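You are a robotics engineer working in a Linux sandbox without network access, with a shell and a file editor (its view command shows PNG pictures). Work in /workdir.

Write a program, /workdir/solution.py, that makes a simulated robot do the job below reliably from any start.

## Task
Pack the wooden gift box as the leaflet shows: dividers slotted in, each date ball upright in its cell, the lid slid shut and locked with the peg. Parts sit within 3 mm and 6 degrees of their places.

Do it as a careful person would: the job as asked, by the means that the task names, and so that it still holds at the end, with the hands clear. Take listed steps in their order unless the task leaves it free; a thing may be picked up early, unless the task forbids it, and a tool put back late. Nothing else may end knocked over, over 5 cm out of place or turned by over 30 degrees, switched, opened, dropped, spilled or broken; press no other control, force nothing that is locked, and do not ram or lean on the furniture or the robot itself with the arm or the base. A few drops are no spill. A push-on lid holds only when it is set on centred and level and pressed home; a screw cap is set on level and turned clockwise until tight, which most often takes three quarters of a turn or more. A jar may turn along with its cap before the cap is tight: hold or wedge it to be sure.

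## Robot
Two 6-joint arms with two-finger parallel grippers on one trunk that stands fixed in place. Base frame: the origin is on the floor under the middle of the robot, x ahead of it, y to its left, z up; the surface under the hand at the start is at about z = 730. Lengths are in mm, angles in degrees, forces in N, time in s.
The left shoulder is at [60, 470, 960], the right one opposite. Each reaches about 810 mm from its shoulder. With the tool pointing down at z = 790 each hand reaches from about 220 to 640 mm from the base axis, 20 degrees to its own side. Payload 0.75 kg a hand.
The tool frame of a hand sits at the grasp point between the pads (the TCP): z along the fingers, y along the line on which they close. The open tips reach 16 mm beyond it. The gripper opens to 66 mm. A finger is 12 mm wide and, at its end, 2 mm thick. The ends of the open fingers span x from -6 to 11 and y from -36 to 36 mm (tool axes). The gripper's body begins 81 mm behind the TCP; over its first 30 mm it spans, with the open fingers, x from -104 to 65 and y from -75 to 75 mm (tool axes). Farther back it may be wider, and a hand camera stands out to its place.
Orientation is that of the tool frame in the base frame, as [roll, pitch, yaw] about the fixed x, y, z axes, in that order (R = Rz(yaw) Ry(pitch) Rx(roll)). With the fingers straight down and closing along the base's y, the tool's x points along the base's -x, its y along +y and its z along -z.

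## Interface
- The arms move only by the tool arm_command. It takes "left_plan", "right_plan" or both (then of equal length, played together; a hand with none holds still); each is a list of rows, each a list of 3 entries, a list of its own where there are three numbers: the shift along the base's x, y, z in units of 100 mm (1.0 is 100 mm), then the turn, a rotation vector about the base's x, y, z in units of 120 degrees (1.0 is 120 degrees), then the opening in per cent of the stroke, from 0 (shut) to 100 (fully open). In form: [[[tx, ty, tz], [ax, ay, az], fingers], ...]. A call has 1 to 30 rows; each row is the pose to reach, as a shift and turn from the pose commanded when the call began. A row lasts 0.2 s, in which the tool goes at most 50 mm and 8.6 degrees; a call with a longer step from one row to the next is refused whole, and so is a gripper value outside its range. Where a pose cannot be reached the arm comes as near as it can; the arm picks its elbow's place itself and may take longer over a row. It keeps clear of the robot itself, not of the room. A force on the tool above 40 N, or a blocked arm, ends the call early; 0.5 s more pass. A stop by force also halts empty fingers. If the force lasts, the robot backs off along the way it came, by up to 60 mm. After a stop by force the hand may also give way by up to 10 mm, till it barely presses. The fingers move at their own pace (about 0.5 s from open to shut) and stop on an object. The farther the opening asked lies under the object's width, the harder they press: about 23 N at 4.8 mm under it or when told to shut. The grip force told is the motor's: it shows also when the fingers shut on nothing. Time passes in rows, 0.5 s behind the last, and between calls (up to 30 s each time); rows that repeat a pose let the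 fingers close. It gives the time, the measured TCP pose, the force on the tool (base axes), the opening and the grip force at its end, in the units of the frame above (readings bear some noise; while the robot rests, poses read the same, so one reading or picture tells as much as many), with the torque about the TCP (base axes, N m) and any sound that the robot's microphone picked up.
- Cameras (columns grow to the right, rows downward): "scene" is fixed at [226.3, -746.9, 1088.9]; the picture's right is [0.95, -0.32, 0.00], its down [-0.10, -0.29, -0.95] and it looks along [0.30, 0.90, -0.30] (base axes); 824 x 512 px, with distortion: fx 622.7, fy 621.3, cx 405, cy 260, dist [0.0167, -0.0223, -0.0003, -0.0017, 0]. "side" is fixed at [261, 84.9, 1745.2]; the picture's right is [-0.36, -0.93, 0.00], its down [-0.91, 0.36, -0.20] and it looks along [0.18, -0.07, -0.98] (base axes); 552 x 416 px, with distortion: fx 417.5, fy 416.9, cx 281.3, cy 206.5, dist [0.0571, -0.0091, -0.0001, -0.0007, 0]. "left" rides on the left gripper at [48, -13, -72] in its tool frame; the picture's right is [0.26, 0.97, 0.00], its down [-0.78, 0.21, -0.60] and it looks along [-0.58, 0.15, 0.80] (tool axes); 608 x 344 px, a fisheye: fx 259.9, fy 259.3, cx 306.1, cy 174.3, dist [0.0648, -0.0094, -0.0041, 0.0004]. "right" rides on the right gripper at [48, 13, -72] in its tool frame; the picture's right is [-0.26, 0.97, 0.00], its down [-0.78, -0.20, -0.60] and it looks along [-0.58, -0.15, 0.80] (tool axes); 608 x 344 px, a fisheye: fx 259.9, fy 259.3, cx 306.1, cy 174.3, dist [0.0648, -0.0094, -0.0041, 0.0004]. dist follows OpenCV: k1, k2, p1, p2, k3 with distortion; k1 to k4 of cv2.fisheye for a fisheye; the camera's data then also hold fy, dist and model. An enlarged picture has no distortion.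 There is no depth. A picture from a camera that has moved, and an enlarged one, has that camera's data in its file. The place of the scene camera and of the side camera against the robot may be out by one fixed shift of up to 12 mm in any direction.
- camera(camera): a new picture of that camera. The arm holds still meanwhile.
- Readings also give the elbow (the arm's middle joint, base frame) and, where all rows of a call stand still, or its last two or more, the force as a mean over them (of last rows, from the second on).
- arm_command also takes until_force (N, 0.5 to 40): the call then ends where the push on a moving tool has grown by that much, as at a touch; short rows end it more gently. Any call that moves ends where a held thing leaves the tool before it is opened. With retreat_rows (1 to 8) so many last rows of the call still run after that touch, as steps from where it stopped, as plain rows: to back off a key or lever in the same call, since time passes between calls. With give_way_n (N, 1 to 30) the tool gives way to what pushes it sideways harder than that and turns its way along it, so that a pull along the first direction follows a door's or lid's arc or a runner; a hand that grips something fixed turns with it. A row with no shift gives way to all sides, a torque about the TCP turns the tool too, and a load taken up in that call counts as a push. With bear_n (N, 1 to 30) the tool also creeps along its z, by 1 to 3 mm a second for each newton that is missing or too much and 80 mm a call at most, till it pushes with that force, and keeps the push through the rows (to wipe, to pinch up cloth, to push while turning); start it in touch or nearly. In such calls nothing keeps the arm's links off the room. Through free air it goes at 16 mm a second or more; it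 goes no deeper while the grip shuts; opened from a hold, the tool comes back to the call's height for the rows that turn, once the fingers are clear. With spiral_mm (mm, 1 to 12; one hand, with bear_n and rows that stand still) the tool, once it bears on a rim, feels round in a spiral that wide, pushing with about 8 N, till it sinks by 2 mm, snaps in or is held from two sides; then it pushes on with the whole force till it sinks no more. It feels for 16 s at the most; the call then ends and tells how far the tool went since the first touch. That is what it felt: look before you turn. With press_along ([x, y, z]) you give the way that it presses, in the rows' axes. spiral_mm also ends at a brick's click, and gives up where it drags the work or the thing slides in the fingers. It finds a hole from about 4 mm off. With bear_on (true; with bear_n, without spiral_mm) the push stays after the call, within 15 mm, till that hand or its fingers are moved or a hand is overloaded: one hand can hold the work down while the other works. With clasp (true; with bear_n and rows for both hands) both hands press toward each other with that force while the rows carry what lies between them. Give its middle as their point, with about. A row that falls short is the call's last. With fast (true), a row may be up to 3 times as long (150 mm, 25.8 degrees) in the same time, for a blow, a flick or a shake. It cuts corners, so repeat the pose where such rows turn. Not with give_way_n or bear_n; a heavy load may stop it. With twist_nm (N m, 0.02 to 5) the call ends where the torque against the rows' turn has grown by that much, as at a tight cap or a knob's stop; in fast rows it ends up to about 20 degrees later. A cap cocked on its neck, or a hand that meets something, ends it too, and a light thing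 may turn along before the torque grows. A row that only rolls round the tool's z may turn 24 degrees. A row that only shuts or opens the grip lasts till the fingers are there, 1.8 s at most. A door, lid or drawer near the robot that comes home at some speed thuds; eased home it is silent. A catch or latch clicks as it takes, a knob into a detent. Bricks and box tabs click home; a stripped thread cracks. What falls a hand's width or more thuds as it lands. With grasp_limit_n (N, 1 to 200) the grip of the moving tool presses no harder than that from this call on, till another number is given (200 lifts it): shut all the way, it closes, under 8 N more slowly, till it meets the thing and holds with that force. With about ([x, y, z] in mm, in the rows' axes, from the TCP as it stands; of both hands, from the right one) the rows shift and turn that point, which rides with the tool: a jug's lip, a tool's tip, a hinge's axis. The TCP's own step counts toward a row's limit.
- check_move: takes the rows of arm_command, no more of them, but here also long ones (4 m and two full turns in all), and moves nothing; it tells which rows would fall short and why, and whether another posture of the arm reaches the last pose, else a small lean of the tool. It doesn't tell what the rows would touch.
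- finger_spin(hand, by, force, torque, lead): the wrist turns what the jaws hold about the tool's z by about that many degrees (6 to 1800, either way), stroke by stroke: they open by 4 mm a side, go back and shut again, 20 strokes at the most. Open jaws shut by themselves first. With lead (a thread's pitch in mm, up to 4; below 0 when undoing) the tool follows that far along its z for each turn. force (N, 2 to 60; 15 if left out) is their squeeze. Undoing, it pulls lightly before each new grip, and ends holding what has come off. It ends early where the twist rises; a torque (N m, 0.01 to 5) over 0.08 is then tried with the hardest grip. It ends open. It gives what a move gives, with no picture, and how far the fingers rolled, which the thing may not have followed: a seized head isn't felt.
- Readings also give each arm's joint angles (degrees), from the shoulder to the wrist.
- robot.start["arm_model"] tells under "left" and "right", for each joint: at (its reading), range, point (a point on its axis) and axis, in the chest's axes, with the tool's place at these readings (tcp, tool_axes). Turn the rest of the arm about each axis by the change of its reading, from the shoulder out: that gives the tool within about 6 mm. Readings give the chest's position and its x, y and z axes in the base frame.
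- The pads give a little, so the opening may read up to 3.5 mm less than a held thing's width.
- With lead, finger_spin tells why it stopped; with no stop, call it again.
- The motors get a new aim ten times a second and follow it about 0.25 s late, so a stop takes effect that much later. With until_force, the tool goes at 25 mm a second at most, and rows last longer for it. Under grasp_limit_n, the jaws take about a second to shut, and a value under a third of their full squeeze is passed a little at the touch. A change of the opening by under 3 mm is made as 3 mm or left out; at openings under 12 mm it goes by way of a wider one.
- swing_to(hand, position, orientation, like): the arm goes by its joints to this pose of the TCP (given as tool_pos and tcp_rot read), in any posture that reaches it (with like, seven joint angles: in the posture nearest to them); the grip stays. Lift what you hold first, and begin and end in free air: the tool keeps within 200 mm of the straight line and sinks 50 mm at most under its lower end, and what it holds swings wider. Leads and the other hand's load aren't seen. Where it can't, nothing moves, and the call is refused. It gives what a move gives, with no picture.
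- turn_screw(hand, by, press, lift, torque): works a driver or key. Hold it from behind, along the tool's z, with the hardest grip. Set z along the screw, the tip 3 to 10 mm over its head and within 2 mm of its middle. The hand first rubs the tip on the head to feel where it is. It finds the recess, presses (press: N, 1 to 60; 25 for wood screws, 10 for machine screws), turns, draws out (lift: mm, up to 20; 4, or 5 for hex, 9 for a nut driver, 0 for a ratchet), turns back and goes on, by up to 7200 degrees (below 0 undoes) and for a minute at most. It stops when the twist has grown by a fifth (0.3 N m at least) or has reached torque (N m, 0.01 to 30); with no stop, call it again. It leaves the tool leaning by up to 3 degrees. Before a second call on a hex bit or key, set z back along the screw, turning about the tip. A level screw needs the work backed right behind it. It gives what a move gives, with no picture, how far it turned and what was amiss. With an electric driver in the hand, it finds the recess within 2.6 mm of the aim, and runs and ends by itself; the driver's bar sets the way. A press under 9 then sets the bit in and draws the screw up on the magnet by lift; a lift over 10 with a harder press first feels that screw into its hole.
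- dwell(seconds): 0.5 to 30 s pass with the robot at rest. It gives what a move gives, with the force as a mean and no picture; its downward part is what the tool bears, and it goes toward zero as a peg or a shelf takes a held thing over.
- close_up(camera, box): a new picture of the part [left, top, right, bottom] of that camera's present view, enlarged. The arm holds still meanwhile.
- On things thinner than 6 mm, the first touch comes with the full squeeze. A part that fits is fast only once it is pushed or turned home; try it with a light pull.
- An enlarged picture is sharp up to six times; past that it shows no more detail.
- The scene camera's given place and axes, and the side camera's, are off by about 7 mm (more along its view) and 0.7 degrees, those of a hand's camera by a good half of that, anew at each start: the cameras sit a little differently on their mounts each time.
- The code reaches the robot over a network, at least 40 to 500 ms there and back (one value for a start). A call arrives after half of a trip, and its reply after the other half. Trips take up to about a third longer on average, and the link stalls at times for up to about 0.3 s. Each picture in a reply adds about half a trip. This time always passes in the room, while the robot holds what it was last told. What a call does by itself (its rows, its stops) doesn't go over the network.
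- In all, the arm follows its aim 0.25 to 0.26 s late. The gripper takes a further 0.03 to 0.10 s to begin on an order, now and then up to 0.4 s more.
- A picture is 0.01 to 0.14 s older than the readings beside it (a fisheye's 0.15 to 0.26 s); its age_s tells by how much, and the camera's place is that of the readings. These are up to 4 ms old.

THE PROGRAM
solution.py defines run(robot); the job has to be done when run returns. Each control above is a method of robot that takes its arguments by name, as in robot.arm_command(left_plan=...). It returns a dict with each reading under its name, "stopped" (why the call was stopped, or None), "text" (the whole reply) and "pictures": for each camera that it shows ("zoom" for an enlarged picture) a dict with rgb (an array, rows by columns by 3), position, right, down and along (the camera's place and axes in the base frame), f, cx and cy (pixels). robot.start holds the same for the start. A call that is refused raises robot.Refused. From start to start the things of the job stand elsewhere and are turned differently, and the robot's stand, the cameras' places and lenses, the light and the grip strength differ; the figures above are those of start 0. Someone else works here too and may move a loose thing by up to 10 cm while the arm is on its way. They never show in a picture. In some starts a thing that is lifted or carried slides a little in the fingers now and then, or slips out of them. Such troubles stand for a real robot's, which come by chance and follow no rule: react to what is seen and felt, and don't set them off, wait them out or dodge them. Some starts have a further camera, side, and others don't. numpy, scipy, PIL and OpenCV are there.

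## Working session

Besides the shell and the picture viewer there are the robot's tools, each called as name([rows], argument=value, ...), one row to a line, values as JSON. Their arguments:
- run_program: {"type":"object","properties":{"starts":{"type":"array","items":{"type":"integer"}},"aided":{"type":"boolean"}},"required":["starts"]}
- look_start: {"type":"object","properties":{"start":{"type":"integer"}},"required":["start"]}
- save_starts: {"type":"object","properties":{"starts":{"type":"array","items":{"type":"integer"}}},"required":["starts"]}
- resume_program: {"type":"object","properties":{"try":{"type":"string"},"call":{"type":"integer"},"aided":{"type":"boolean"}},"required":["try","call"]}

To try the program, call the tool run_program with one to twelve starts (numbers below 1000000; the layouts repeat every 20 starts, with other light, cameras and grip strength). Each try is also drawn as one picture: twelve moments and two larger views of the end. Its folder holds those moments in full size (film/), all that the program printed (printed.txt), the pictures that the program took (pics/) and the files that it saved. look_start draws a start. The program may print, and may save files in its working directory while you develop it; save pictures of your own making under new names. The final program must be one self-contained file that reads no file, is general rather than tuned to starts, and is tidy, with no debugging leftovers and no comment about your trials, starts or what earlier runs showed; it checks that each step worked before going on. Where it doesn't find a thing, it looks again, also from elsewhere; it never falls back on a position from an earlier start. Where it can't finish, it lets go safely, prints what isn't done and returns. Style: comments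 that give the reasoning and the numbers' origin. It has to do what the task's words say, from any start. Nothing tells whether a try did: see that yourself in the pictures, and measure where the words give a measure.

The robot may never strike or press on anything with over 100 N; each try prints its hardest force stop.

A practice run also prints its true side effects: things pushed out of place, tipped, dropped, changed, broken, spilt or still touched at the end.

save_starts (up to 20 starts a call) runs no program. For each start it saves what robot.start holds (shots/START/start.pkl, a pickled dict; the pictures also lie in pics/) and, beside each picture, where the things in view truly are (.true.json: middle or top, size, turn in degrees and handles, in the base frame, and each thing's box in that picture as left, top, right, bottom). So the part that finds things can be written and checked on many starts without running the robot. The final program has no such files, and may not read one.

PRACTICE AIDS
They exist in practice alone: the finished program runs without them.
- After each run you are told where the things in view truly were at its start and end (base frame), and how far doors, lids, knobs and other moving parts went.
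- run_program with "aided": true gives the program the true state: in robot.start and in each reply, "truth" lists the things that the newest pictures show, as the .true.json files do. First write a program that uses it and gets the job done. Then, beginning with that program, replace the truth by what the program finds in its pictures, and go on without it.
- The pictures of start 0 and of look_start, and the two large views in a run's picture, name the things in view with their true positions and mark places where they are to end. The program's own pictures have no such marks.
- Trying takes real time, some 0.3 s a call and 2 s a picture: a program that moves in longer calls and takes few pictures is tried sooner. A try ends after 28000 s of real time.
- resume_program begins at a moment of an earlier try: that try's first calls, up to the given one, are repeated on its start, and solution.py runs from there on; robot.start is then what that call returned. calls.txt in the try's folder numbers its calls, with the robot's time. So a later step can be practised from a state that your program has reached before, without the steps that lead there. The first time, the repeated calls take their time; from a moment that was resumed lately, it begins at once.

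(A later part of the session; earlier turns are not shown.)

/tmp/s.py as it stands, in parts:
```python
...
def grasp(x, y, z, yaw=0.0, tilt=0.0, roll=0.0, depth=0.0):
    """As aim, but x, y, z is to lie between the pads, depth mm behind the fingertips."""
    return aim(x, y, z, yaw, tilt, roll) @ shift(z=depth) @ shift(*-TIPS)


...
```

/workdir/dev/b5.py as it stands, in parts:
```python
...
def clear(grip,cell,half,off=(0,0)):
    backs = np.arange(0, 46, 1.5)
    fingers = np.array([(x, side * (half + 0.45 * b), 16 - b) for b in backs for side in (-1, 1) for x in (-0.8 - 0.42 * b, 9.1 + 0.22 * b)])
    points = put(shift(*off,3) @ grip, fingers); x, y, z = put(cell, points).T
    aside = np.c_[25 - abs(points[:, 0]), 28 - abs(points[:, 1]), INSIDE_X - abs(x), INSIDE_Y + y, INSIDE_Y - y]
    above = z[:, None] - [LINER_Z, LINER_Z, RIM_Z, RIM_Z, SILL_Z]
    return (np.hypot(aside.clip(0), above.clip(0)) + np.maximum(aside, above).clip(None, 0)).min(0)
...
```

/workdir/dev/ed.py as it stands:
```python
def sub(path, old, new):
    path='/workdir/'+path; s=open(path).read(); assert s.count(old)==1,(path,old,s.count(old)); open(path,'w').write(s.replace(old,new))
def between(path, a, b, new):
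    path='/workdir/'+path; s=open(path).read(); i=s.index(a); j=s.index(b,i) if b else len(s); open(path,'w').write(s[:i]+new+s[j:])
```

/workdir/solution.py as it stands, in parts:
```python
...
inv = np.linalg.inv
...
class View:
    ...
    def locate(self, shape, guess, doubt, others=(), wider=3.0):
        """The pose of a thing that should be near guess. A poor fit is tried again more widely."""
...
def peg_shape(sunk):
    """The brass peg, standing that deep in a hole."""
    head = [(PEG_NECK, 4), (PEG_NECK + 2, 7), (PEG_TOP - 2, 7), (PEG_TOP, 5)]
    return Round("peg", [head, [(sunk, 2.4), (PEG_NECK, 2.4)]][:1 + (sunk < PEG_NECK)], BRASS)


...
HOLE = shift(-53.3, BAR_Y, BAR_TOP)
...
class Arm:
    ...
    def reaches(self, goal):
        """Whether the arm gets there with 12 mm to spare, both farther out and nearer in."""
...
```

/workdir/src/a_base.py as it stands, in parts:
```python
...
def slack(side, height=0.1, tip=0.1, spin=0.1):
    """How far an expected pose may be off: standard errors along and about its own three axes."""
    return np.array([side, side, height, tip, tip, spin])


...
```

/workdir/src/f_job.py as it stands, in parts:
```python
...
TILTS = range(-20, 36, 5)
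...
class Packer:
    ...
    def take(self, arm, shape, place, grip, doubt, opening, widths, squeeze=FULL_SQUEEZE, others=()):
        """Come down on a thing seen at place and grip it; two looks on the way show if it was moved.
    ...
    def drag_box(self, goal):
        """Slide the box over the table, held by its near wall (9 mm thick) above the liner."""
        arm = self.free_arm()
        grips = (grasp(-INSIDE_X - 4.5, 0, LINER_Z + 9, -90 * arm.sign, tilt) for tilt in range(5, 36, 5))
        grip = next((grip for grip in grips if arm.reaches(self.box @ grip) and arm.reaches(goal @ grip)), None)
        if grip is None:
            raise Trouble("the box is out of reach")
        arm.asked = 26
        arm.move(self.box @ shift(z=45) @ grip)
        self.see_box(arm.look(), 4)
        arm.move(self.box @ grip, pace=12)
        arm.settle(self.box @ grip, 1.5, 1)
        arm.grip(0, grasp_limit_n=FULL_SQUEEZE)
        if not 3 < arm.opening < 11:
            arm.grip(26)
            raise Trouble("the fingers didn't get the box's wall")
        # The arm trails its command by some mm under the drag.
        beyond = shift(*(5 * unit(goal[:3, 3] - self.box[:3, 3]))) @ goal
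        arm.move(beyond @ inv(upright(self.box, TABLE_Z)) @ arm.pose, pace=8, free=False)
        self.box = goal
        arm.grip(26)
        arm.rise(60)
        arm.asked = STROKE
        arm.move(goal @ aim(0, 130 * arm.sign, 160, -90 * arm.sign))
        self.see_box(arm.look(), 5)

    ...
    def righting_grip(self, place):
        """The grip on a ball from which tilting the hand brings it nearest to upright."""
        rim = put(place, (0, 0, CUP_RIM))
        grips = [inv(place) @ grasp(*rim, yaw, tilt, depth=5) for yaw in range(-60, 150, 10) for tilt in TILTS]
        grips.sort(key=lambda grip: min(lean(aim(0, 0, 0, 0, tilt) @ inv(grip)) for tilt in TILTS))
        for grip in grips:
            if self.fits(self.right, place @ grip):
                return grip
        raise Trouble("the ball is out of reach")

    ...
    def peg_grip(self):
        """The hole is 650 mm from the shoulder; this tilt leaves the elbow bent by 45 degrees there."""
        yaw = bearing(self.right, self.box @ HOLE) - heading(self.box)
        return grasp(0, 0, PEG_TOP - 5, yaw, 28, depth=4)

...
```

```bash
cd /workdir && sed -n 471,934p src/f_job.py
```

```text
                return grip
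        raise Trouble("the ball is out of reach")

    def stand_ball(self):
        """Set the held ball on a vacant place: upright, or else on its side for a second round.

        From a lean of under 34 degrees its weight is still over the cup's foot, and rights it.
        """
        arm, options = self.right, []
        for (number, place), aside, tilt in itertools.product(enumerate(self.vacant), (0, 20, 40, -20), TILTS):
            ball = aim(0, 0, 0, bearing(arm, shift(*place)) + aside, tilt) @ arm.held
            x, y, _ = put(ball, (0, 0, BALL_MIDDLE))
            lowest = put(ball, arm.load.parts[0])[:, 2].min()
            rank = round(lean(ball) if lean(ball) < 30 else 30 + abs(lean(ball) - ON_ITS_SIDE))
            options.append((rank, number, shift(*(place - (x, y, lowest - 2))) @ ball @ inv(arm.held)))
        for _, number, tool in sorted(options, key=lambda option: option[:2]):
            if self.fits(arm, tool):
                arm.move(shift(z=70) @ tool)
                arm.move(tool, pace=8)
                arm.settle(tool, 3, 1.5)
                arm.release(56)
                self.vacant.pop(number)
                arm.rise(70)
                return
        raise Trouble("there is no free place for the ball")

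    def take_ball(self, shape, cell):
        """Take a ball the way that its cell needs; one that lies, or stands too tight, is moved first."""
        for _ in range(5):
            place = self.find_ball(shape)
            for grip in self.cell_grips(self.right, cell) if lean(place) < 30 else ():
                turned = self.facing(self.right, place, grip)
                if turned is not None:
                    self.lift_ball(shape, turned, grip)
                    return
            self.lift_ball(shape, place, self.righting_grip(place))
            self.stand_ball()
        raise Trouble(f"the {shape.name} doesn't stay upright")

    # -------- balls in the box

    def cell_grips(self, arm, cell):
        """The grips that reach a ball in a cell, those that leave the fingers most room first."""
        home, fingers = cell_pose(cell), finger_points(34.4)  # as wide as the cup's rim

        def room(angles):
            """The fingers' least distance from the cell's sides (50 by 56 mm) and the box's walls."""
            grip = ball_grip(*angles)
            points = put(shift(z=3) @ grip, fingers)
            x, y, z = put(home, points).T
            aside = np.c_[25 - abs(points[:, 0]), 28 - abs(points[:, 1]),
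                          INSIDE_X - abs(x), INSIDE_Y + y, INSIDE_Y - y]
            above = z[:, None] - [LINER_Z, LINER_Z, RIM_Z, RIM_Z, SILL_Z]
            clear = np.hypot(aside.clip(0), above.clip(0)) + np.maximum(aside, above).clip(None, 0)
            # The camera has to see the ball's middle over the rim.
            sight = (grip @ arm.eye)[:3, 3] - (0, 0, BALL_MIDDLE)
            at_rim = put(home, sight * (RIM_Z - FLOOR_Z - BALL_MIDDLE) / sight[2])
            hidden = max(0, *(np.abs(at_rim[:2]) + 5 - (INSIDE_X, INSIDE_Y)))
            # Ties go to grips without roll, and with the wrist near the middle of its range.
            return clear.min() - 0.15 * hidden - 0.05 * abs(angles[2]) - 0.005 * abs(angles[0] + 20 * arm.sign)

        options = itertools.product(-arm.sign * np.arange(-40, 100, 10), range(-10, 31, 5), (-5, 0, 5))
        grips = (ball_grip(*angles) for angles in sorted(options, key=room, reverse=True)[:150])
        return (grip for grip in grips if arm.reaches(self.box @ home @ grip))

    def regrip_ball(self, arm, shape, pose):
        """Shut the fingers on the ball at that pose in a cell; tells whether they got it."""
        arm.grip(0, grasp_limit_n=BALL_SQUEEZE)
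        if arm.opening < BALL_WIDTHS[0]:
            arm.grip(39)
            return False
        arm.load, arm.held = shape, inv(arm.pose) @ pose
        return True

    def grip_in_cell(self, arm, shape, cell, at):
        """Take hold of a ball whose pose in the box is at."""
        home, grip = cell_pose(cell), next(self.cell_grips(arm, cell), None)
        if grip is None:
            raise Trouble("a cell is out of reach")
        arm.asked = 41
        # Halfway to the ball, and 4 mm high, the open fingers clear both it and the cell's sides.
        over = shift(*np.clip(gap(at, home)[:2] / 2, -3.5, 3.5), 4) @ home
        arm.move(self.box @ over @ shift(z=70) @ grip)
        arm.move(self.box @ over @ shift(z=24) @ grip, pace=12)
        self.see_box(arm.peer(), 3)
        arm.settle(self.box @ over @ shift(z=16) @ grip, 0.6, 2)
        arm.move(self.box @ over @ grip, pace=4, free=False)
        if not self.regrip_ball(arm, shape, self.box @ at):
            raise Trouble(f"the fingers didn't get the {shape.name}")

    def see_cells(self, shapes):
        """Fit from above the ball that shapes gives for each cell; the poses are in the box's frame."""
        arm, fits = self.left, {}
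        arm.asked = STROKE
        self.right.move(PARK["right"])
        for column in (1, 0, -1):
            middle = self.box @ cell_pose((0, column))
            arm.move(middle @ aim(0, 25, 120, -90, 10))
            view = arm.look(put(middle, (0, 0, BALL_MIDDLE)))
            self.see_box(view, 2)
            for cell in (cell for cell in shapes if cell[1] == column):
                # It is either near the middle, or anywhere in the cell.
                fit = partial(view.fit, shapes[cell], self.box @ cell_pose(cell), others=self.bare_box())
                fits[cell] = better(fit(slack(2.5), enough=0.55), fit(slack(6), enough=0.55))
                fits[cell].pose = inv(self.box) @ fits[cell].pose
        return fits

    def take_stray(self, shape):
        """A ball that has slipped may have fallen into any empty cell; if so, lift it out."""
        cells = itertools.product((-1, 0, 1), repeat=2)
        fits = self.see_cells({cell: shape for cell in cells if cell not in self.balls})
        self.left.move(PARK["left"])
        for cell, fit in sorted(fits.items(), key=lambda item: -item[1].share):
            # The lines of an empty cell mimic a quarter of a ball's outline. A ball has 12 mm of room.
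            if shape.shown_by(fit) and np.abs(gap(fit.pose, cell_pose(cell))[:2]).max() < 15:
                self.grip_in_cell(self.right, shape, cell, fit.pose)
                self.right.rise(75)
                break

    def set_ball_down(self, arm, cell):
        """From 2.5 mm over the floor: centre the ball, let go, and check before the fingers leave."""
        shape, home = arm.load, cell_pose(cell)
        self.balls.pop(cell, None)

        def look(ball):
            view = arm.peer()
            self.see_box(view, 1.5, [(shape, ball)])
            return view

        try:
            for last in (False, False, True):
                for _ in range(3):
                    now = arm.pose @ arm.held
                    fit = look(now).fit(shape, now, slack(1.5, 0.7), self.around(), 0.5)
                    # A dark ball before a dark wall may not show; it is then where the hand has it.
                    now = fit.pose if shape.shown_by(fit) else now
                    error = gap(self.box @ home @ shift(z=2.5), now)[:3]
                    if norm(error[:2]) < 0.9 and abs(error[2]) < 1.5:
                        break
                    arm.settle(shift(*error) @ arm.pose, 0.3, 1.5, 1)
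                arm.release(39)  # 2 mm off the cup on each side, and still clear of the dividers
                fit = look(now).fit(shape, self.box @ home, slack(1.5), self.around(), 0.5)
                if last or not shape.shown_by(fit) or norm(gap(self.box @ home, fit.pose)[:2]) < 1.3:
                    break
                # If it has slid down in the fingers, their tips would now pinch it above its middle.
                if put(inv(fit.pose) @ arm.pose, TIPS)[2] > BALL_MIDDLE - 1:
                    break
                if not self.regrip_ball(arm, shape, fit.pose):
                    break
        finally:
            # Even after trouble it stays in its cell; all balls are measured again before the lid.
            self.balls[cell], arm.load = (shape, home), None
        arm.rise(75)

    def add_ball(self, flavour, cell):
        arm, shape, home = self.right, Ball(flavour), cell_pose(cell)
        if cell in self.balls:
            return
        if arm.slipped and not arm.load:
            self.take_stray(shape)
        if arm.load:
            self.stand_ball()  # after trouble, how it sits in the fingers isn't known
        self.take_ball(shape, cell)
        # It passes 12 mm over the rim, and is seen against its cell from just over the other balls.
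        arm.carry(self.box @ home @ shift(z=62))
        arm.carry(self.box @ home @ shift(z=40), pace=12)
        view = arm.peer()
        self.see_box(view, 3, [(shape, arm.pose @ arm.held)])
        arm.held = inv(arm.pose) @ self.see_load(arm, view, slack(1.5, 0.7), self.around())
        arm.carry(self.box @ home @ shift(z=12), pace=8)
        arm.settle(self.box @ home @ shift(z=12) @ inv(arm.held), 0.6, 2)
        arm.carry(self.box @ home @ shift(z=2.5), pace=5, free=False)
        self.set_ball_down(arm, cell)

    def check_balls(self):
        """Measure all balls, and centre anew those that are off."""
        for last in (False, False, False, True):
            shapes = {cell: shape for cell, (shape, _) in self.balls.items()}
            self.balls = {cell: (shapes[cell], fit.pose) for cell, fit in self.see_cells(shapes).items()}
            # The measure is good to about 0.6 mm, and 3 mm are allowed.
            wrong = [cell for cell, (_, at) in self.balls.items()
                     if norm(gap(at, cell_pose(cell))[:2]) > (2.4 if last else 1.8)]
            if not wrong:
                return
            if last:
                raise Trouble("a ball doesn't stay in the middle of its cell")
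            for cell in wrong:
                arm, other = self.arms if cell[1] >= 0 else self.arms[::-1]
                other.move(PARK[other.side])
                shape, at = self.balls[cell]
                self.grip_in_cell(arm, shape, cell, at)
                self.set_ball_down(arm, cell)

    # -------- the lid

    def take_lid(self):
        """Take the lid by its bar (14 mm thick), unless it already lies in its grooves."""
        arm = self.left

        def find():
            # Its pane lies on its rests on the board, in its grooves, between these, or on the table.
            fit = find_lid(arm.look(), (TRAY_Z + 13, TABLE_Z + PANE_TOP, TRAY_Z + 26, TABLE_Z + 10))
            return fit.pose if fit.share > 0.7 and fit.count > 300 else None

        # Over the left side of the table, and nearer to the box.
        spots = [aim(*at, -90) for at in ((510, 370, 910), (400, 290, 930), (450, 360, 930), (560, 400, 920))]
        place = self.search(arm, "lid", spots, find)
        nose = put(inv(self.box) @ place, (0, NOSE_Y, SILL_Z))
        if abs(nose[0]) < 10 and nose[1] < 65 and abs(nose[2] - SILL_Z) < 7 and lean(place) < 5:
            return
        place = place if lean(place) > 3 else upright(place)  # a slighter lean is the fit's error
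        self.take(arm, LID, place, grasp(0, BAR_Y, PANE_TOP + 2.5), slack(3, 2, 0.6, 1), 30, (10, 16))
        if nose[1] < 100:  # its nose is caught in the box: draw it out before lifting it
            arm.move(shift(*((100 - nose[1]) * place[:3, 1])) @ arm.pose, pace=8, free=False)
        arm.rise(TABLE_Z + RIM_Z + 15 - put(place, (0, 0, SILL_Z))[2])
        arm.held = inv(arm.pose) @ arm.look().locate(LID, arm.pose @ arm.held, [2, 2, 2, 2, 1, 1])

    def enter_lid(self):
        """Lay the lid's nose on the sill and slide it 50 mm into its grooves."""
        arm, helper = self.arms
        if not arm.load:
            self.take_lid()
        if not arm.load:
            return
        mine = self.box  # the box's pose by this arm's reckoning, not the helper's
        helper.asked = STROKE
        helper.move(self.box @ aim(0, -10, 130, 90, 25))

        def measure(off):
            """The lid's pose in the box's frame, from the other hand's camera."""
            nonlocal mine
            guess = inv(mine) @ arm.pose @ arm.held
            view = helper.look(put(self.box, (0, BAR_Y, SILL_Z)), 260)
            self.see_box(view, 2, [(LID, self.box @ guess)])
            doubt = off * np.array([1, 1, 1, 0.5, 0.3, 0.3])
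            now = inv(self.box) @ view.locate(LID, self.box @ guess, doubt, self.around())
            mine = arm.pose @ arm.held @ inv(now)
            return now

        def steer(out, height, dip, within):
            """Bring the lid to a lid_pose, within so many mm sideways and degrees of heading."""
            want = lid_pose(out, height, dip)
            arm.carry(mine @ want, pace=6, free=height > 2)
            for _ in range(12):
                now = measure(1.5)
                x, y, z = put(now, (0, NOSE_Y, SILL_Z)) - put(want, (0, NOSE_Y, SILL_Z))
                if abs(x) < within and abs(y) < 3 and z < 2.2 and abs(heading(now)) < within:
                    return
                arm.settle(mine @ want @ inv(arm.held), 0.2, 1.5, 1)
            raise Trouble("the lid doesn't enter its grooves")

        # 199 mm out, the nose is at the sill's outer edge; 184 mm out, at the grooves' mouths.
        arm.carry(mine @ lid_pose(215, 15, 0), pace=20)
        measure(4)
        try:
            # The dipped nose, pressed on the sill, is at the grooves' height whatever the arm's sag.
            for stage in ((194, 7, 1.5, 0.8), (194, -1, 1.5, 0.8), (170, 0, 1, 3), (135, 0.3, 0, 5)):
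                steer(*stage)
        except Trouble:
            # Straight up from here the lid would lift the box, so it is drawn out first.
            if arm.load:
                out = (inv(mine) @ arm.pose @ arm.held)[1, 3]
                arm.move(shift(*((215 - out) * upright(mine)[:3, 1])) @ arm.pose, pace=8, free=False)
            raise
        arm.release(30)
        arm.rise(45)

    def see_lid(self, guess):
        """How far the lid stands out of the box; tried in steps from the guess outward."""
        arm = self.right
        arm.move(self.box @ aim(0, -30, 140, 90, 20))
        view = arm.look(put(self.box, (0, 30, SILL_Z)), 320)
        self.see_box(view, 4, [(LID, self.box @ shift(y=guess))])
        best = Fit(self.box)
        for out in sorted(guess + 14 * np.arange(-12, 13), key=lambda out: abs(out - guess)):
            if -7 < out < 180 and best.share < 0.65:
                prior = self.box @ shift(y=out)
                best = better(best, view.fit(LID, prior, [1, 5, 1, 0.3, 0.3, 0.3], self.around(), 0.65))
        # The two side lines fit at any guess; they are up to 0.45 of all edges.
        if best.share < 0.55:
            raise Trouble("the lid isn't seen in its grooves")
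        return (inv(self.box) @ best.pose)[1, 3]

    def shut_lid(self):
        """Push the lid home by its bar while the other hand stands behind the box."""
        arm, helper = self.arms
        arm.asked = helper.asked = STROKE
        # The felt no longer shows under the lid.
        self.blocks = [(*block[:3], ANY if block[3] == FELT else block[3]) for block in self.blocks]
        self.build([])
        # The outer finger's pad lies on the bar; the roll lifts the inner finger over the pane.
        pusher = grasp(0, BAR_Y + 7, SILL_Z + 1, roll=-8) @ shift(y=-STROKE / 2)
        out = self.see_lid(135)
        # The box slides up to the other hand, and both arms give: so the push goes beyond the end.
        for beyond in (9, 14, 20):
            helper.move(self.box @ aim(0, -125, 110, 90, 10))
            helper.move(self.box @ aim(0, -112, 40, 90, 10), pace=15)
            behind = self.box @ shift(y=out + 15) @ pusher
            arm.move(shift(z=50) @ behind)
            arm.move(behind, pace=15)
            arm.settle(behind, 3, 1.5)
            arm.move(self.box @ shift(y=-beyond) @ pusher, pace=6, free=False)
            arm.move(self.box @ shift(y=8) @ pusher, free=False)
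            arm.rise(60)
            arm.move(PARK["left"])
            helper.move(shift(y=-10) @ helper.pose, shift(y=-10, z=90) @ helper.pose)
            out = self.see_lid(0)
            if out < 1.2:  # the peg takes up so much
                break
        else:
            raise Trouble("the lid doesn't shut")
        self.build([(*BAR, WALNUT)] + gold_line(lambda *_: 3.5))
        self.shut = True

    # -------- the peg

    def peg_grip(self):
        """The hole is 650 mm from the shoulder; this tilt leaves the elbow bent by 45 degrees there."""
        yaw = bearing(self.right, self.box @ HOLE) - heading(self.box)
        return grasp(0, 0, PEG_TOP - 5, yaw, 28, depth=4)

    def grip_peg(self, sunk, place, others):
        """Take the peg, which stands that deep in a hole, by its head (14 mm thick)."""
        arm = self.right
        self.take(arm, peg_shape(sunk), place, self.peg_grip(), slack(3, 1.5, 0.5), 34, (10, 16), others=others)
        arm.load = peg_shape(0)

    def take_peg(self):
        arm, sunk = self.right, 12  # so deep it stands in the tray

        def find():
            found = find_round(arm.look(), peg_shape(sunk), 32, 8, arm.pose[:2, 3], 170, self.around())
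            return self.facing(arm, found[0].pose, self.peg_grip()) if found else None

        # Over the right side of the table, low enough for so small a thing.
        spots = aim(370, -300, 890, 10), aim(420, -250, 880, 10), aim(330, -340, 880, 30), aim(450, -160, 880)
        self.grip_peg(sunk, self.search(arm, "peg", spots, find), ())
        arm.rise(70)
        view = arm.look(put(arm.pose @ arm.held, (0, 0, PEG_TOP / 2)), 160)
        arm.held = inv(arm.pose) @ view.locate(arm.load, arm.pose @ arm.held, slack(1.5, 1.5, 2))

    def look_at_hole(self, peg):
        """A close look, with the peg at that pose; the lid's line brings the box's pose up to date."""
        view = self.right.look(put(self.box @ HOLE, (10, -15, 0)))
        others = self.packed() + [(peg_shape(0), peg)]
        self.box = view.locate(LID, upright(self.box), slack(2, 2, 0.2, 0.5), others)
        return view

    def enter_peg(self):
        """Steer the peg's tip 8 mm into the lid's hole, which has 0.6 mm of play a side."""
        arm = self.right
        if not arm.load:
            self.take_peg()
        arm.carry(upright(self.box) @ HOLE @ shift(z=40))
        arm.settle(upright(self.box) @ HOLE @ shift(z=30) @ inv(arm.held), 2, 3)
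        # From 18 mm up the peg doesn't hide the hole yet, a dark disc of 6 mm just under the bar's top.
        arm.carry(upright(self.box) @ HOLE @ shift(z=18), pace=8)
        view = self.look_at_hole(arm.pose @ arm.held)
        bore = Round("peg's hole", [[(-0.9, 3), (-0.8, 3)]], COCOA, WALNUT)
        hole = inv(self.box) @ view.locate(bore, self.box @ HOLE, slack(1.5), [(arm.load, arm.pose @ arm.held)])

        def measure():
            """The peg's tip in the hole's frame."""
            view = self.look_at_hole(arm.pose @ arm.held)
            peg = self.see_load(arm, view, slack(0.7, 0.5, 1), self.bare_box())
            return put(inv(self.box @ hole), peg[:3, 3])

        for _ in range(6):
            arm.carry(self.box @ hole @ shift(z=7), pace=6)
            for _ in range(6):
                tip = measure()
                if norm(tip[:2]) < 0.6 and 2.5 < tip[2] < 9:
                    break
                arm.settle(shift(*(self.box[:3, :3] @ ((0, 0, 6) - tip))) @ arm.pose, 0.2, 3, 1)
            arm.move(shift(z=-8 - tip[2]) @ arm.pose, pace=3, free=False)
            if measure()[2] < -4:  # a tip that has missed stays on the bar
                return
        raise Trouble("the peg doesn't enter the lid's hole")

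    def see_peg(self):
        """The pose of the peg that has been let go in the lid's hole, whether home or standing proud."""
        home, head = HOLE @ shift(z=-PEG_NECK), peg_shape(PEG_NECK)
        self.right.move(upright(self.box) @ HOLE @ shift(z=22) @ self.peg_grip(), pace=15)
        view = self.look_at_hole(self.box @ home)
        fit = better(*(view.fit(head, self.box @ home @ shift(z=proud), slack(0.5, 4, 1), self.bare_box())
                       for proud in (0, 10)))
        if not head.shown_by(fit):
            raise Trouble("the peg isn't seen in the lid's hole")
        return fit.pose

    def lock(self):
        """Let the peg drop through the lid into the box. It jams if the lid is out by a mm."""
        arm = self.right
        if arm.load or not self.pegged:
            self.enter_peg()
        # So the peg first draws the lid home; the joints' friction swallows 2 mm of that.
        for aside in (0, 0, 3, -3):
            if arm.load:
                arm.move(shift(*(self.box[:3, :3] @ (aside, -4, -1))) @ arm.pose, free=False)
                arm.release(24)
                self.pegged = True
            peg = self.see_peg()
            if (inv(self.box) @ peg)[2, 3] < BAR_TOP - PEG_NECK + 3:
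                arm.rise(50)
                return
            self.grip_peg(PEG_NECK, shift(*peg[:3, 3]) @ turn(z=heading(self.box)), self.bare_box())
        raise Trouble("the peg doesn't go home")

    # -------- trouble

    def get_clear(self):
        """Take both hands up and aside; one that no longer holds anything opens first."""
        for arm in self.arms:
            if not arm.load and arm.asked < arm.opening + 4:
                arm.grip(min(arm.opening + 8, STROKE))
            # A swing may sink by 50 mm, and what a hand holds has to pass over the box.
            if arm.pose[2, 3] < TABLE_Z + 130:
                arm.rise(TABLE_Z + 135 - arm.pose[2, 3])
        for arm in self.arms:
            arm.swing(PARK[arm.side])

    def let_go(self):
        """Give up safely: what a hand still holds goes back to where it was taken."""
        self.get_clear()
        for arm in self.arms:
            if arm.load:
                arm.carry(shift(z=60) @ arm.source)
                arm.carry(shift(z=1) @ arm.source, pace=8, free=False)
                arm.release(arm.opening + 12)
        self.get_clear()

    def recover(self):
        """After trouble: get clear, find the box again, and fetch it if it has moved."""
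        self.get_clear()
        if self.calibrated:
            self.find_box_again()
            if not self.shut:
                self.fetch_box()
            self.get_clear()

    def attempt(self, what, *actions):
        """Whether the actions went through. A fit to a bad picture may also fail numerically."""
        try:
            for action in actions:
                action()
        except (Trouble, self.robot.Refused, ValueError, cv2.error) as trouble:
            print(f"Trouble with {what}: {trouble}.")
            return False
        return True

    def persist(self, what, step):
        """Do a step, with up to four more attempts after trouble."""
        return self.attempt(what, step) or any(self.attempt(what, self.recover, step) for _ in range(4))

    def steps(self):
        """The leaflet's steps in its order, after fetching the box."""
        steps = [("finding the box", self.calibrate), ("fetching the box", self.fetch_box)]
        for long, side in ((True, 1), (True, -1), (False, -1), (False, 1)):
            steps.append((f"a {divider_shape(long).name}", partial(self.add_divider, long, side)))
        steps.append(("making room", partial(self.left.move, PARK["left"])))
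        for flavour, cells in CELLS.items():
            steps += [(f"a {NAMES[flavour]}", partial(self.add_ball, flavour, cell)) for cell in cells]
        return steps + [("checking the balls", self.check_balls), ("entering the lid", self.enter_lid),
                        ("shutting the lid", self.shut_lid), ("the peg", self.lock)]
```

```bash
cd /workdir && python - <<'EOF'
import sys
sys.path.insert(0,'dev')
from ed import sub
p='src/f_job.py'
sub(p,'''        grip = next((grip for grip in grips if arm.reaches(self.box @ grip) and arm.reaches(goal @ grip)), None)
''','''        grip = next((g for g in grips if arm.reaches(self.box @ g) and arm.reaches(goal @ g)), None)
''')
sub(p,'''        grips = [inv(place) @ grasp(*rim, yaw, tilt, depth=5) for yaw in range(-60, 150, 10) for tilt in TILTS]
''','''        grips = [inv(place) @ grasp(*rim, yaw, tilt, depth=5)
                 for yaw in range(-60, 150, 10) for tilt in TILTS]
''')
sub(p,'''        arm, options = self.right, []
        for (number, place), aside, tilt in itertools.product(enumerate(self.vacant), (0, 20, 40, -20), TILTS):
''','''        arm, options, places = self.right, [], enumerate(self.vacant)
        for (number, place), aside, tilt in itertools.product(places, (0, 20, 40, -20), TILTS):
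''')
sub(p,'''            return clear.min() - 0.15 * hidden - 0.05 * abs(angles[2]) - 0.005 * abs(angles[0] + 20 * arm.sign)
''','''            yaw, _, roll = angles
            return clear.min() - 0.15 * hidden - 0.05 * abs(roll) - 0.005 * abs(yaw + 20 * arm.sign)
''')
sub(p,'''        arm = self.right
        self.take(arm, peg_shape(sunk), place, self.peg_grip(), slack(3, 1.5, 0.5), 34, (10, 16), others=others)
''','''        arm, grip = self.right, self.peg_grip()
        self.take(arm, peg_shape(sunk), place, grip, slack(3, 1.5, 0.5), 34, (10, 16), others=others)
''')
sub(p,'''        hole = inv(self.box) @ view.locate(bore, self.box @ HOLE, slack(1.5), [(arm.load, arm.pose @ arm.held)])
''','''        hole = view.locate(bore, self.box @ HOLE, slack(1.5), [(arm.load, arm.pose @ arm.held)])
        hole = inv(self.box) @ hole
''')
EOF
cat src/*.py > solution.py && python -m py_compile solution.py && awk 'length>110{print FILENAME": "FNR": "length}' solution.py; wc -l solution.py; cp -r src old/src_v7
```

```text
1986 solution.py
```

run_program(starts=[100,101])

```text
start 100: the program ran to its end; ended at 949 s after 642 calls; force stops 0; side effects: none; picture: runs/047_start100/film.png
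truly, at the start (base frame, mm): wooden gift box middle [487.0, 42.0, 757.0], turned -94.0 degrees; long divider middle [408.0, 293.0, 752.0], turned -85.0 degrees; short divider middle [344.0, 287.0, 752.0], turned -85.0 degrees; long divider middle [440.0, 296.0, 752.0], turned -85.0 degrees; short divider middle [376.0, 290.0, 752.0], turned -85.0 degrees; coconut date ball middle [420.0, -154.0, 756.0], turned -88.0 degrees; coconut date ball middle [423.0, -224.0, 756.0], turned -88.0 degrees; coconut date ball middle [425.0, -294.0, 756.0], turned -88.0 degrees; pistachio date ball middle [495.0, -151.0, 756.0], turned -88.0 degrees; pistachio date ball middle [498.0, -221.0, 756.0], turned -88.0 degrees; pistachio date ball middle [500.0, -291.0, 756.0], turned -88.0 degrees; cocoa date ball middle [570.0, -148.0, 756.0], turned -88.0 degrees; cocoa date ball middle [573.0, -218.0, 756.0], turned -88.0 degrees; cocoa date ball middle [575.0, -288.0, 756.0], turned -88.0 degrees; sliding window lid middle [558.0, 308.0, 757.0], turned -85.0 degrees; brass peg middle [361.0, -311.0, 760.0], turned -88.0 degrees
truly, at the end (base frame, mm): wooden gift box middle [375.0, 29.0, 757.0], turned -90.0 degrees; long divider middle [401.0, 26.0, 748.0], turned -90.0 degrees; short divider middle [375.0, 55.0, 748.0], turned 0.0 degrees; long divider middle [348.0, 26.0, 748.0], turned -90.0 degrees; short divider middle [375.0, -4.0, 748.0], turned 0.0 degrees; coconut date ball middle [321.0, -32.0, 752.0], turned -90.0 degrees; coconut date ball middle [375.0, 26.0, 752.0], turned -122.0 degrees; coconut date ball middle [428.0, 85.0, 752.0], turned -106.0 degrees; pistachio date ball middle [428.0, 27.0, 752.0], turned -134.0 degrees; pistachio date ball middle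 [375.0, -33.0, 752.0], turned -25.0 degrees; pistachio date ball middle [323.0, 85.0, 752.0], turned -101.0 degrees; cocoa date ball middle [375.0, 84.0, 752.0], turned -80.0 degrees; cocoa date ball middle [322.0, 26.0, 752.0], turned -111.0 degrees; cocoa date ball middle [429.0, -33.0, 752.0], turned -147.0 degrees; sliding window lid middle [375.0, 32.0, 783.0], turned -90.0 degrees; brass peg middle [322.0, 124.0, 784.0], turned -85.0 degrees

start 101: the program ran to its end; ended at 1017 s after 706 calls; force stops 0; side effects: none; picture: runs/047_start101/film.png
truly, at the start (base frame, mm): wooden gift box middle [535.0, 36.0, 757.0], turned -88.0 degrees; long divider middle [397.0, 274.0, 752.0], turned -89.0 degrees; short divider middle [333.0, 273.0, 752.0], turned -89.0 degrees; long divider middle [429.0, 274.0, 752.0], turned -89.0 degrees; short divider middle [365.0, 273.0, 752.0], turned -89.0 degrees; coconut date ball middle [443.0, -145.0, 756.0], turned -88.0 degrees; coconut date ball middle [445.0, -215.0, 756.0], turned -88.0 degrees; coconut date ball middle [447.0, -285.0, 756.0], turned -88.0 degrees; pistachio date ball middle [518.0, -143.0, 756.0], turned -88.0 degrees; pistachio date ball middle [520.0, -213.0, 756.0], turned -88.0 degrees; pistachio date ball middle [522.0, -283.0, 756.0], turned -88.0 degrees; cocoa date ball middle [593.0, -141.0, 756.0], turned -88.0 degrees; cocoa date ball middle [595.0, -211.0, 756.0], turned -88.0 degrees; cocoa date ball middle [597.0, -281.0, 756.0], turned -88.0 degrees; sliding window lid middle [548.0, 276.0, 757.0], turned -89.0 degrees; brass peg middle [382.0, -302.0, 760.0], turned -88.0 degrees
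truly, at the end (base frame, mm): wooden gift box middle [371.0, 26.0, 757.0], turned -90.0 degrees; long divider middle [345.0, 24.0, 748.0], turned -90.0 degrees; short divider middle [371.0, 54.0, 748.0], turned 0.0 degrees; long divider middle [397.0, 24.0, 748.0], turned -90.0 degrees; short divider middle [371.0, -5.0, 748.0], turned 0.0 degrees; coconut date ball middle [318.0, -36.0, 752.0], turned -91.0 degrees; coconut date ball middle [371.0, 24.0, 752.0], turned -122.0 degrees; coconut date ball middle [424.0, 84.0, 752.0], turned -105.0 degrees; pistachio date ball middle [425.0, 24.0, 752.0], turned -134.0 degrees; pistachio date ball middle [371.0, -35.0, 752.0], turned -27.0 degrees; pistachio date ball middle [317.0, 83.0, 752.0], turned -101.0 degrees; cocoa date ball middle [318.0, 23.0, 752.0], turned -120.0 degrees; cocoa date ball middle [370.0, 82.0, 752.0], turned -80.0 degrees; cocoa date ball middle [424.0, -33.0, 752.0], turned -145.0 degrees; sliding window lid middle [371.0, 29.0, 783.0], turned -90.0 degrees; brass peg middle [317.0, 122.0, 784.0], turned -85.0 degrees
Trouble with a short divider: the box isn't seen where it should be.
```

View /workdir/runs/047_start101/film.png

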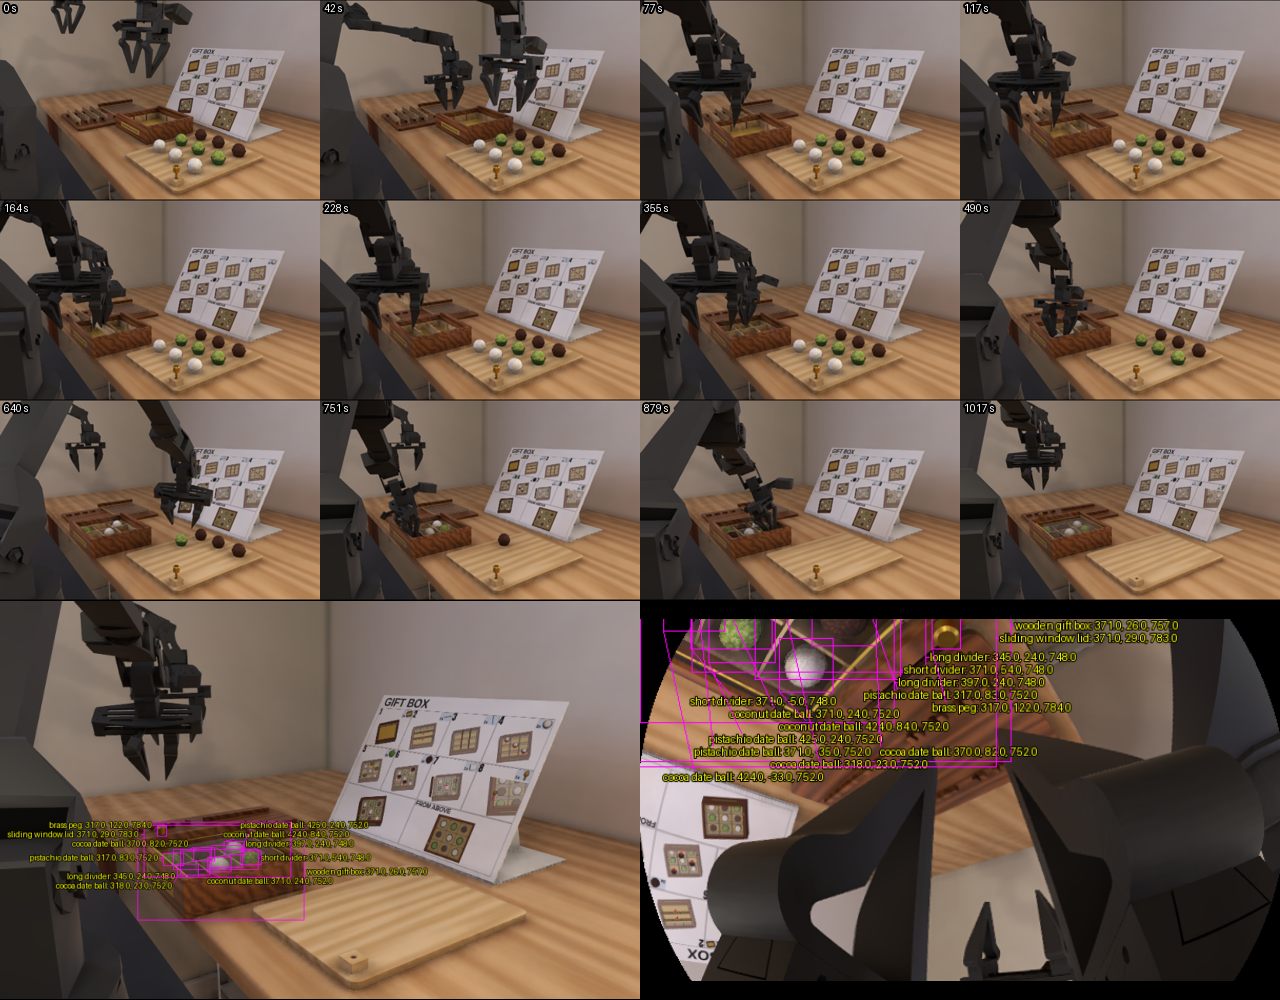

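```bash
cd /workdir && ls runs/047_start101 | head -20; cat runs/047_start101/printed.txt; cat dev/res.py; cat dev/cells.py
```

```text
calls.txt
film
film.png
pics
printed.txt
solution.py
Trouble with a short divider: the box isn't seen where it should be.
import sys,glob,re,numpy as np
for d in sorted(glob.glob('/workdir/runs/%s_*'%sys.argv[1]),key=lambda d:int(d.split('start')[1])):
    L=open(d+'/log.txt').read().split('\n'); out=[]
    for l in L:
        if 'RESULT' in l:
            it=re.findall(r'(\w+[+-]?\d?[+-]?\d?) (-?[\d.]+),(-?[\d.]+),(-?\d+)( T\d+)?',l.split(']',1)[1])
            e={n:np.hypot(float(x),float(y)) for n,x,y,z,t in it if n[-1].isdigit() and np.hypot(float(x),float(y))<30}
            if e: w=max(e,key=e.get); out.append('%s %.1f'%(w[4:],e[w]))
    B=[l for l in L if 'BALLS' in l]; m=''
    if B: b=eval(B[-1].split('BALLS')[1]); w=max(b,key=lambda k:np.hypot(*b[k])); m='own %s %.1f'%(w,np.hypot(*b[w]))
    print(d.split('_')[1],m,'| truth',' > '.join(out),'| centred',sum('centre_ball' in l and '#' in l and 'set_ball' not in l and 'look' not in l for l in L),'| stops',[l[:3]+l[-75:-45] for l in L if ' STOP' in l],'| sounds',sum('SOUND' in l for l in L))
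import sys,glob,re,numpy as np,collections
np.set_printoptions(precision=1,suppress=True)
E=collections.defaultdict(list); O=collections.defaultdict(list)
for b in sys.argv[1:]:
  for d in glob.glob('/workdir/runs/%s_*'%b):
    L=open(d+'/log.txt').read().split('\n'); R=[l for l in L if 'RESULT' in l]; B=[l for l in L if 'BALLS' in l]
    if len(R)<2: continue
    own=eval(B[-1].split('BALLS')[1])
    P=[{(int(r),int(c)):np.array([float(x),float(y)]) for r,c,x,y in re.findall(r'\w{4}([+-]\d)([+-]\d) (-?[\d.]+),(-?[\d.]+),',l)} for l in R[-2:]]
    for c in own:
        if c in P[0] and c in P[1]: E[c].append(np.r_[P[0][c],P[1][c],own[c]])
for c in sorted(E):
    e=np.array(E[c]); print(c,len(e),'before',e[:,:2].mean(0),'after',e[:,2:4].mean(0),'sd',e[:,2:4].std(0),'own',e[:,4:].mean(0),'sd',e[:,4:].std(0),'truth-own sd',((e[:,:2]+e[:,2:4])/2-e[:,4:]).std(0))
```

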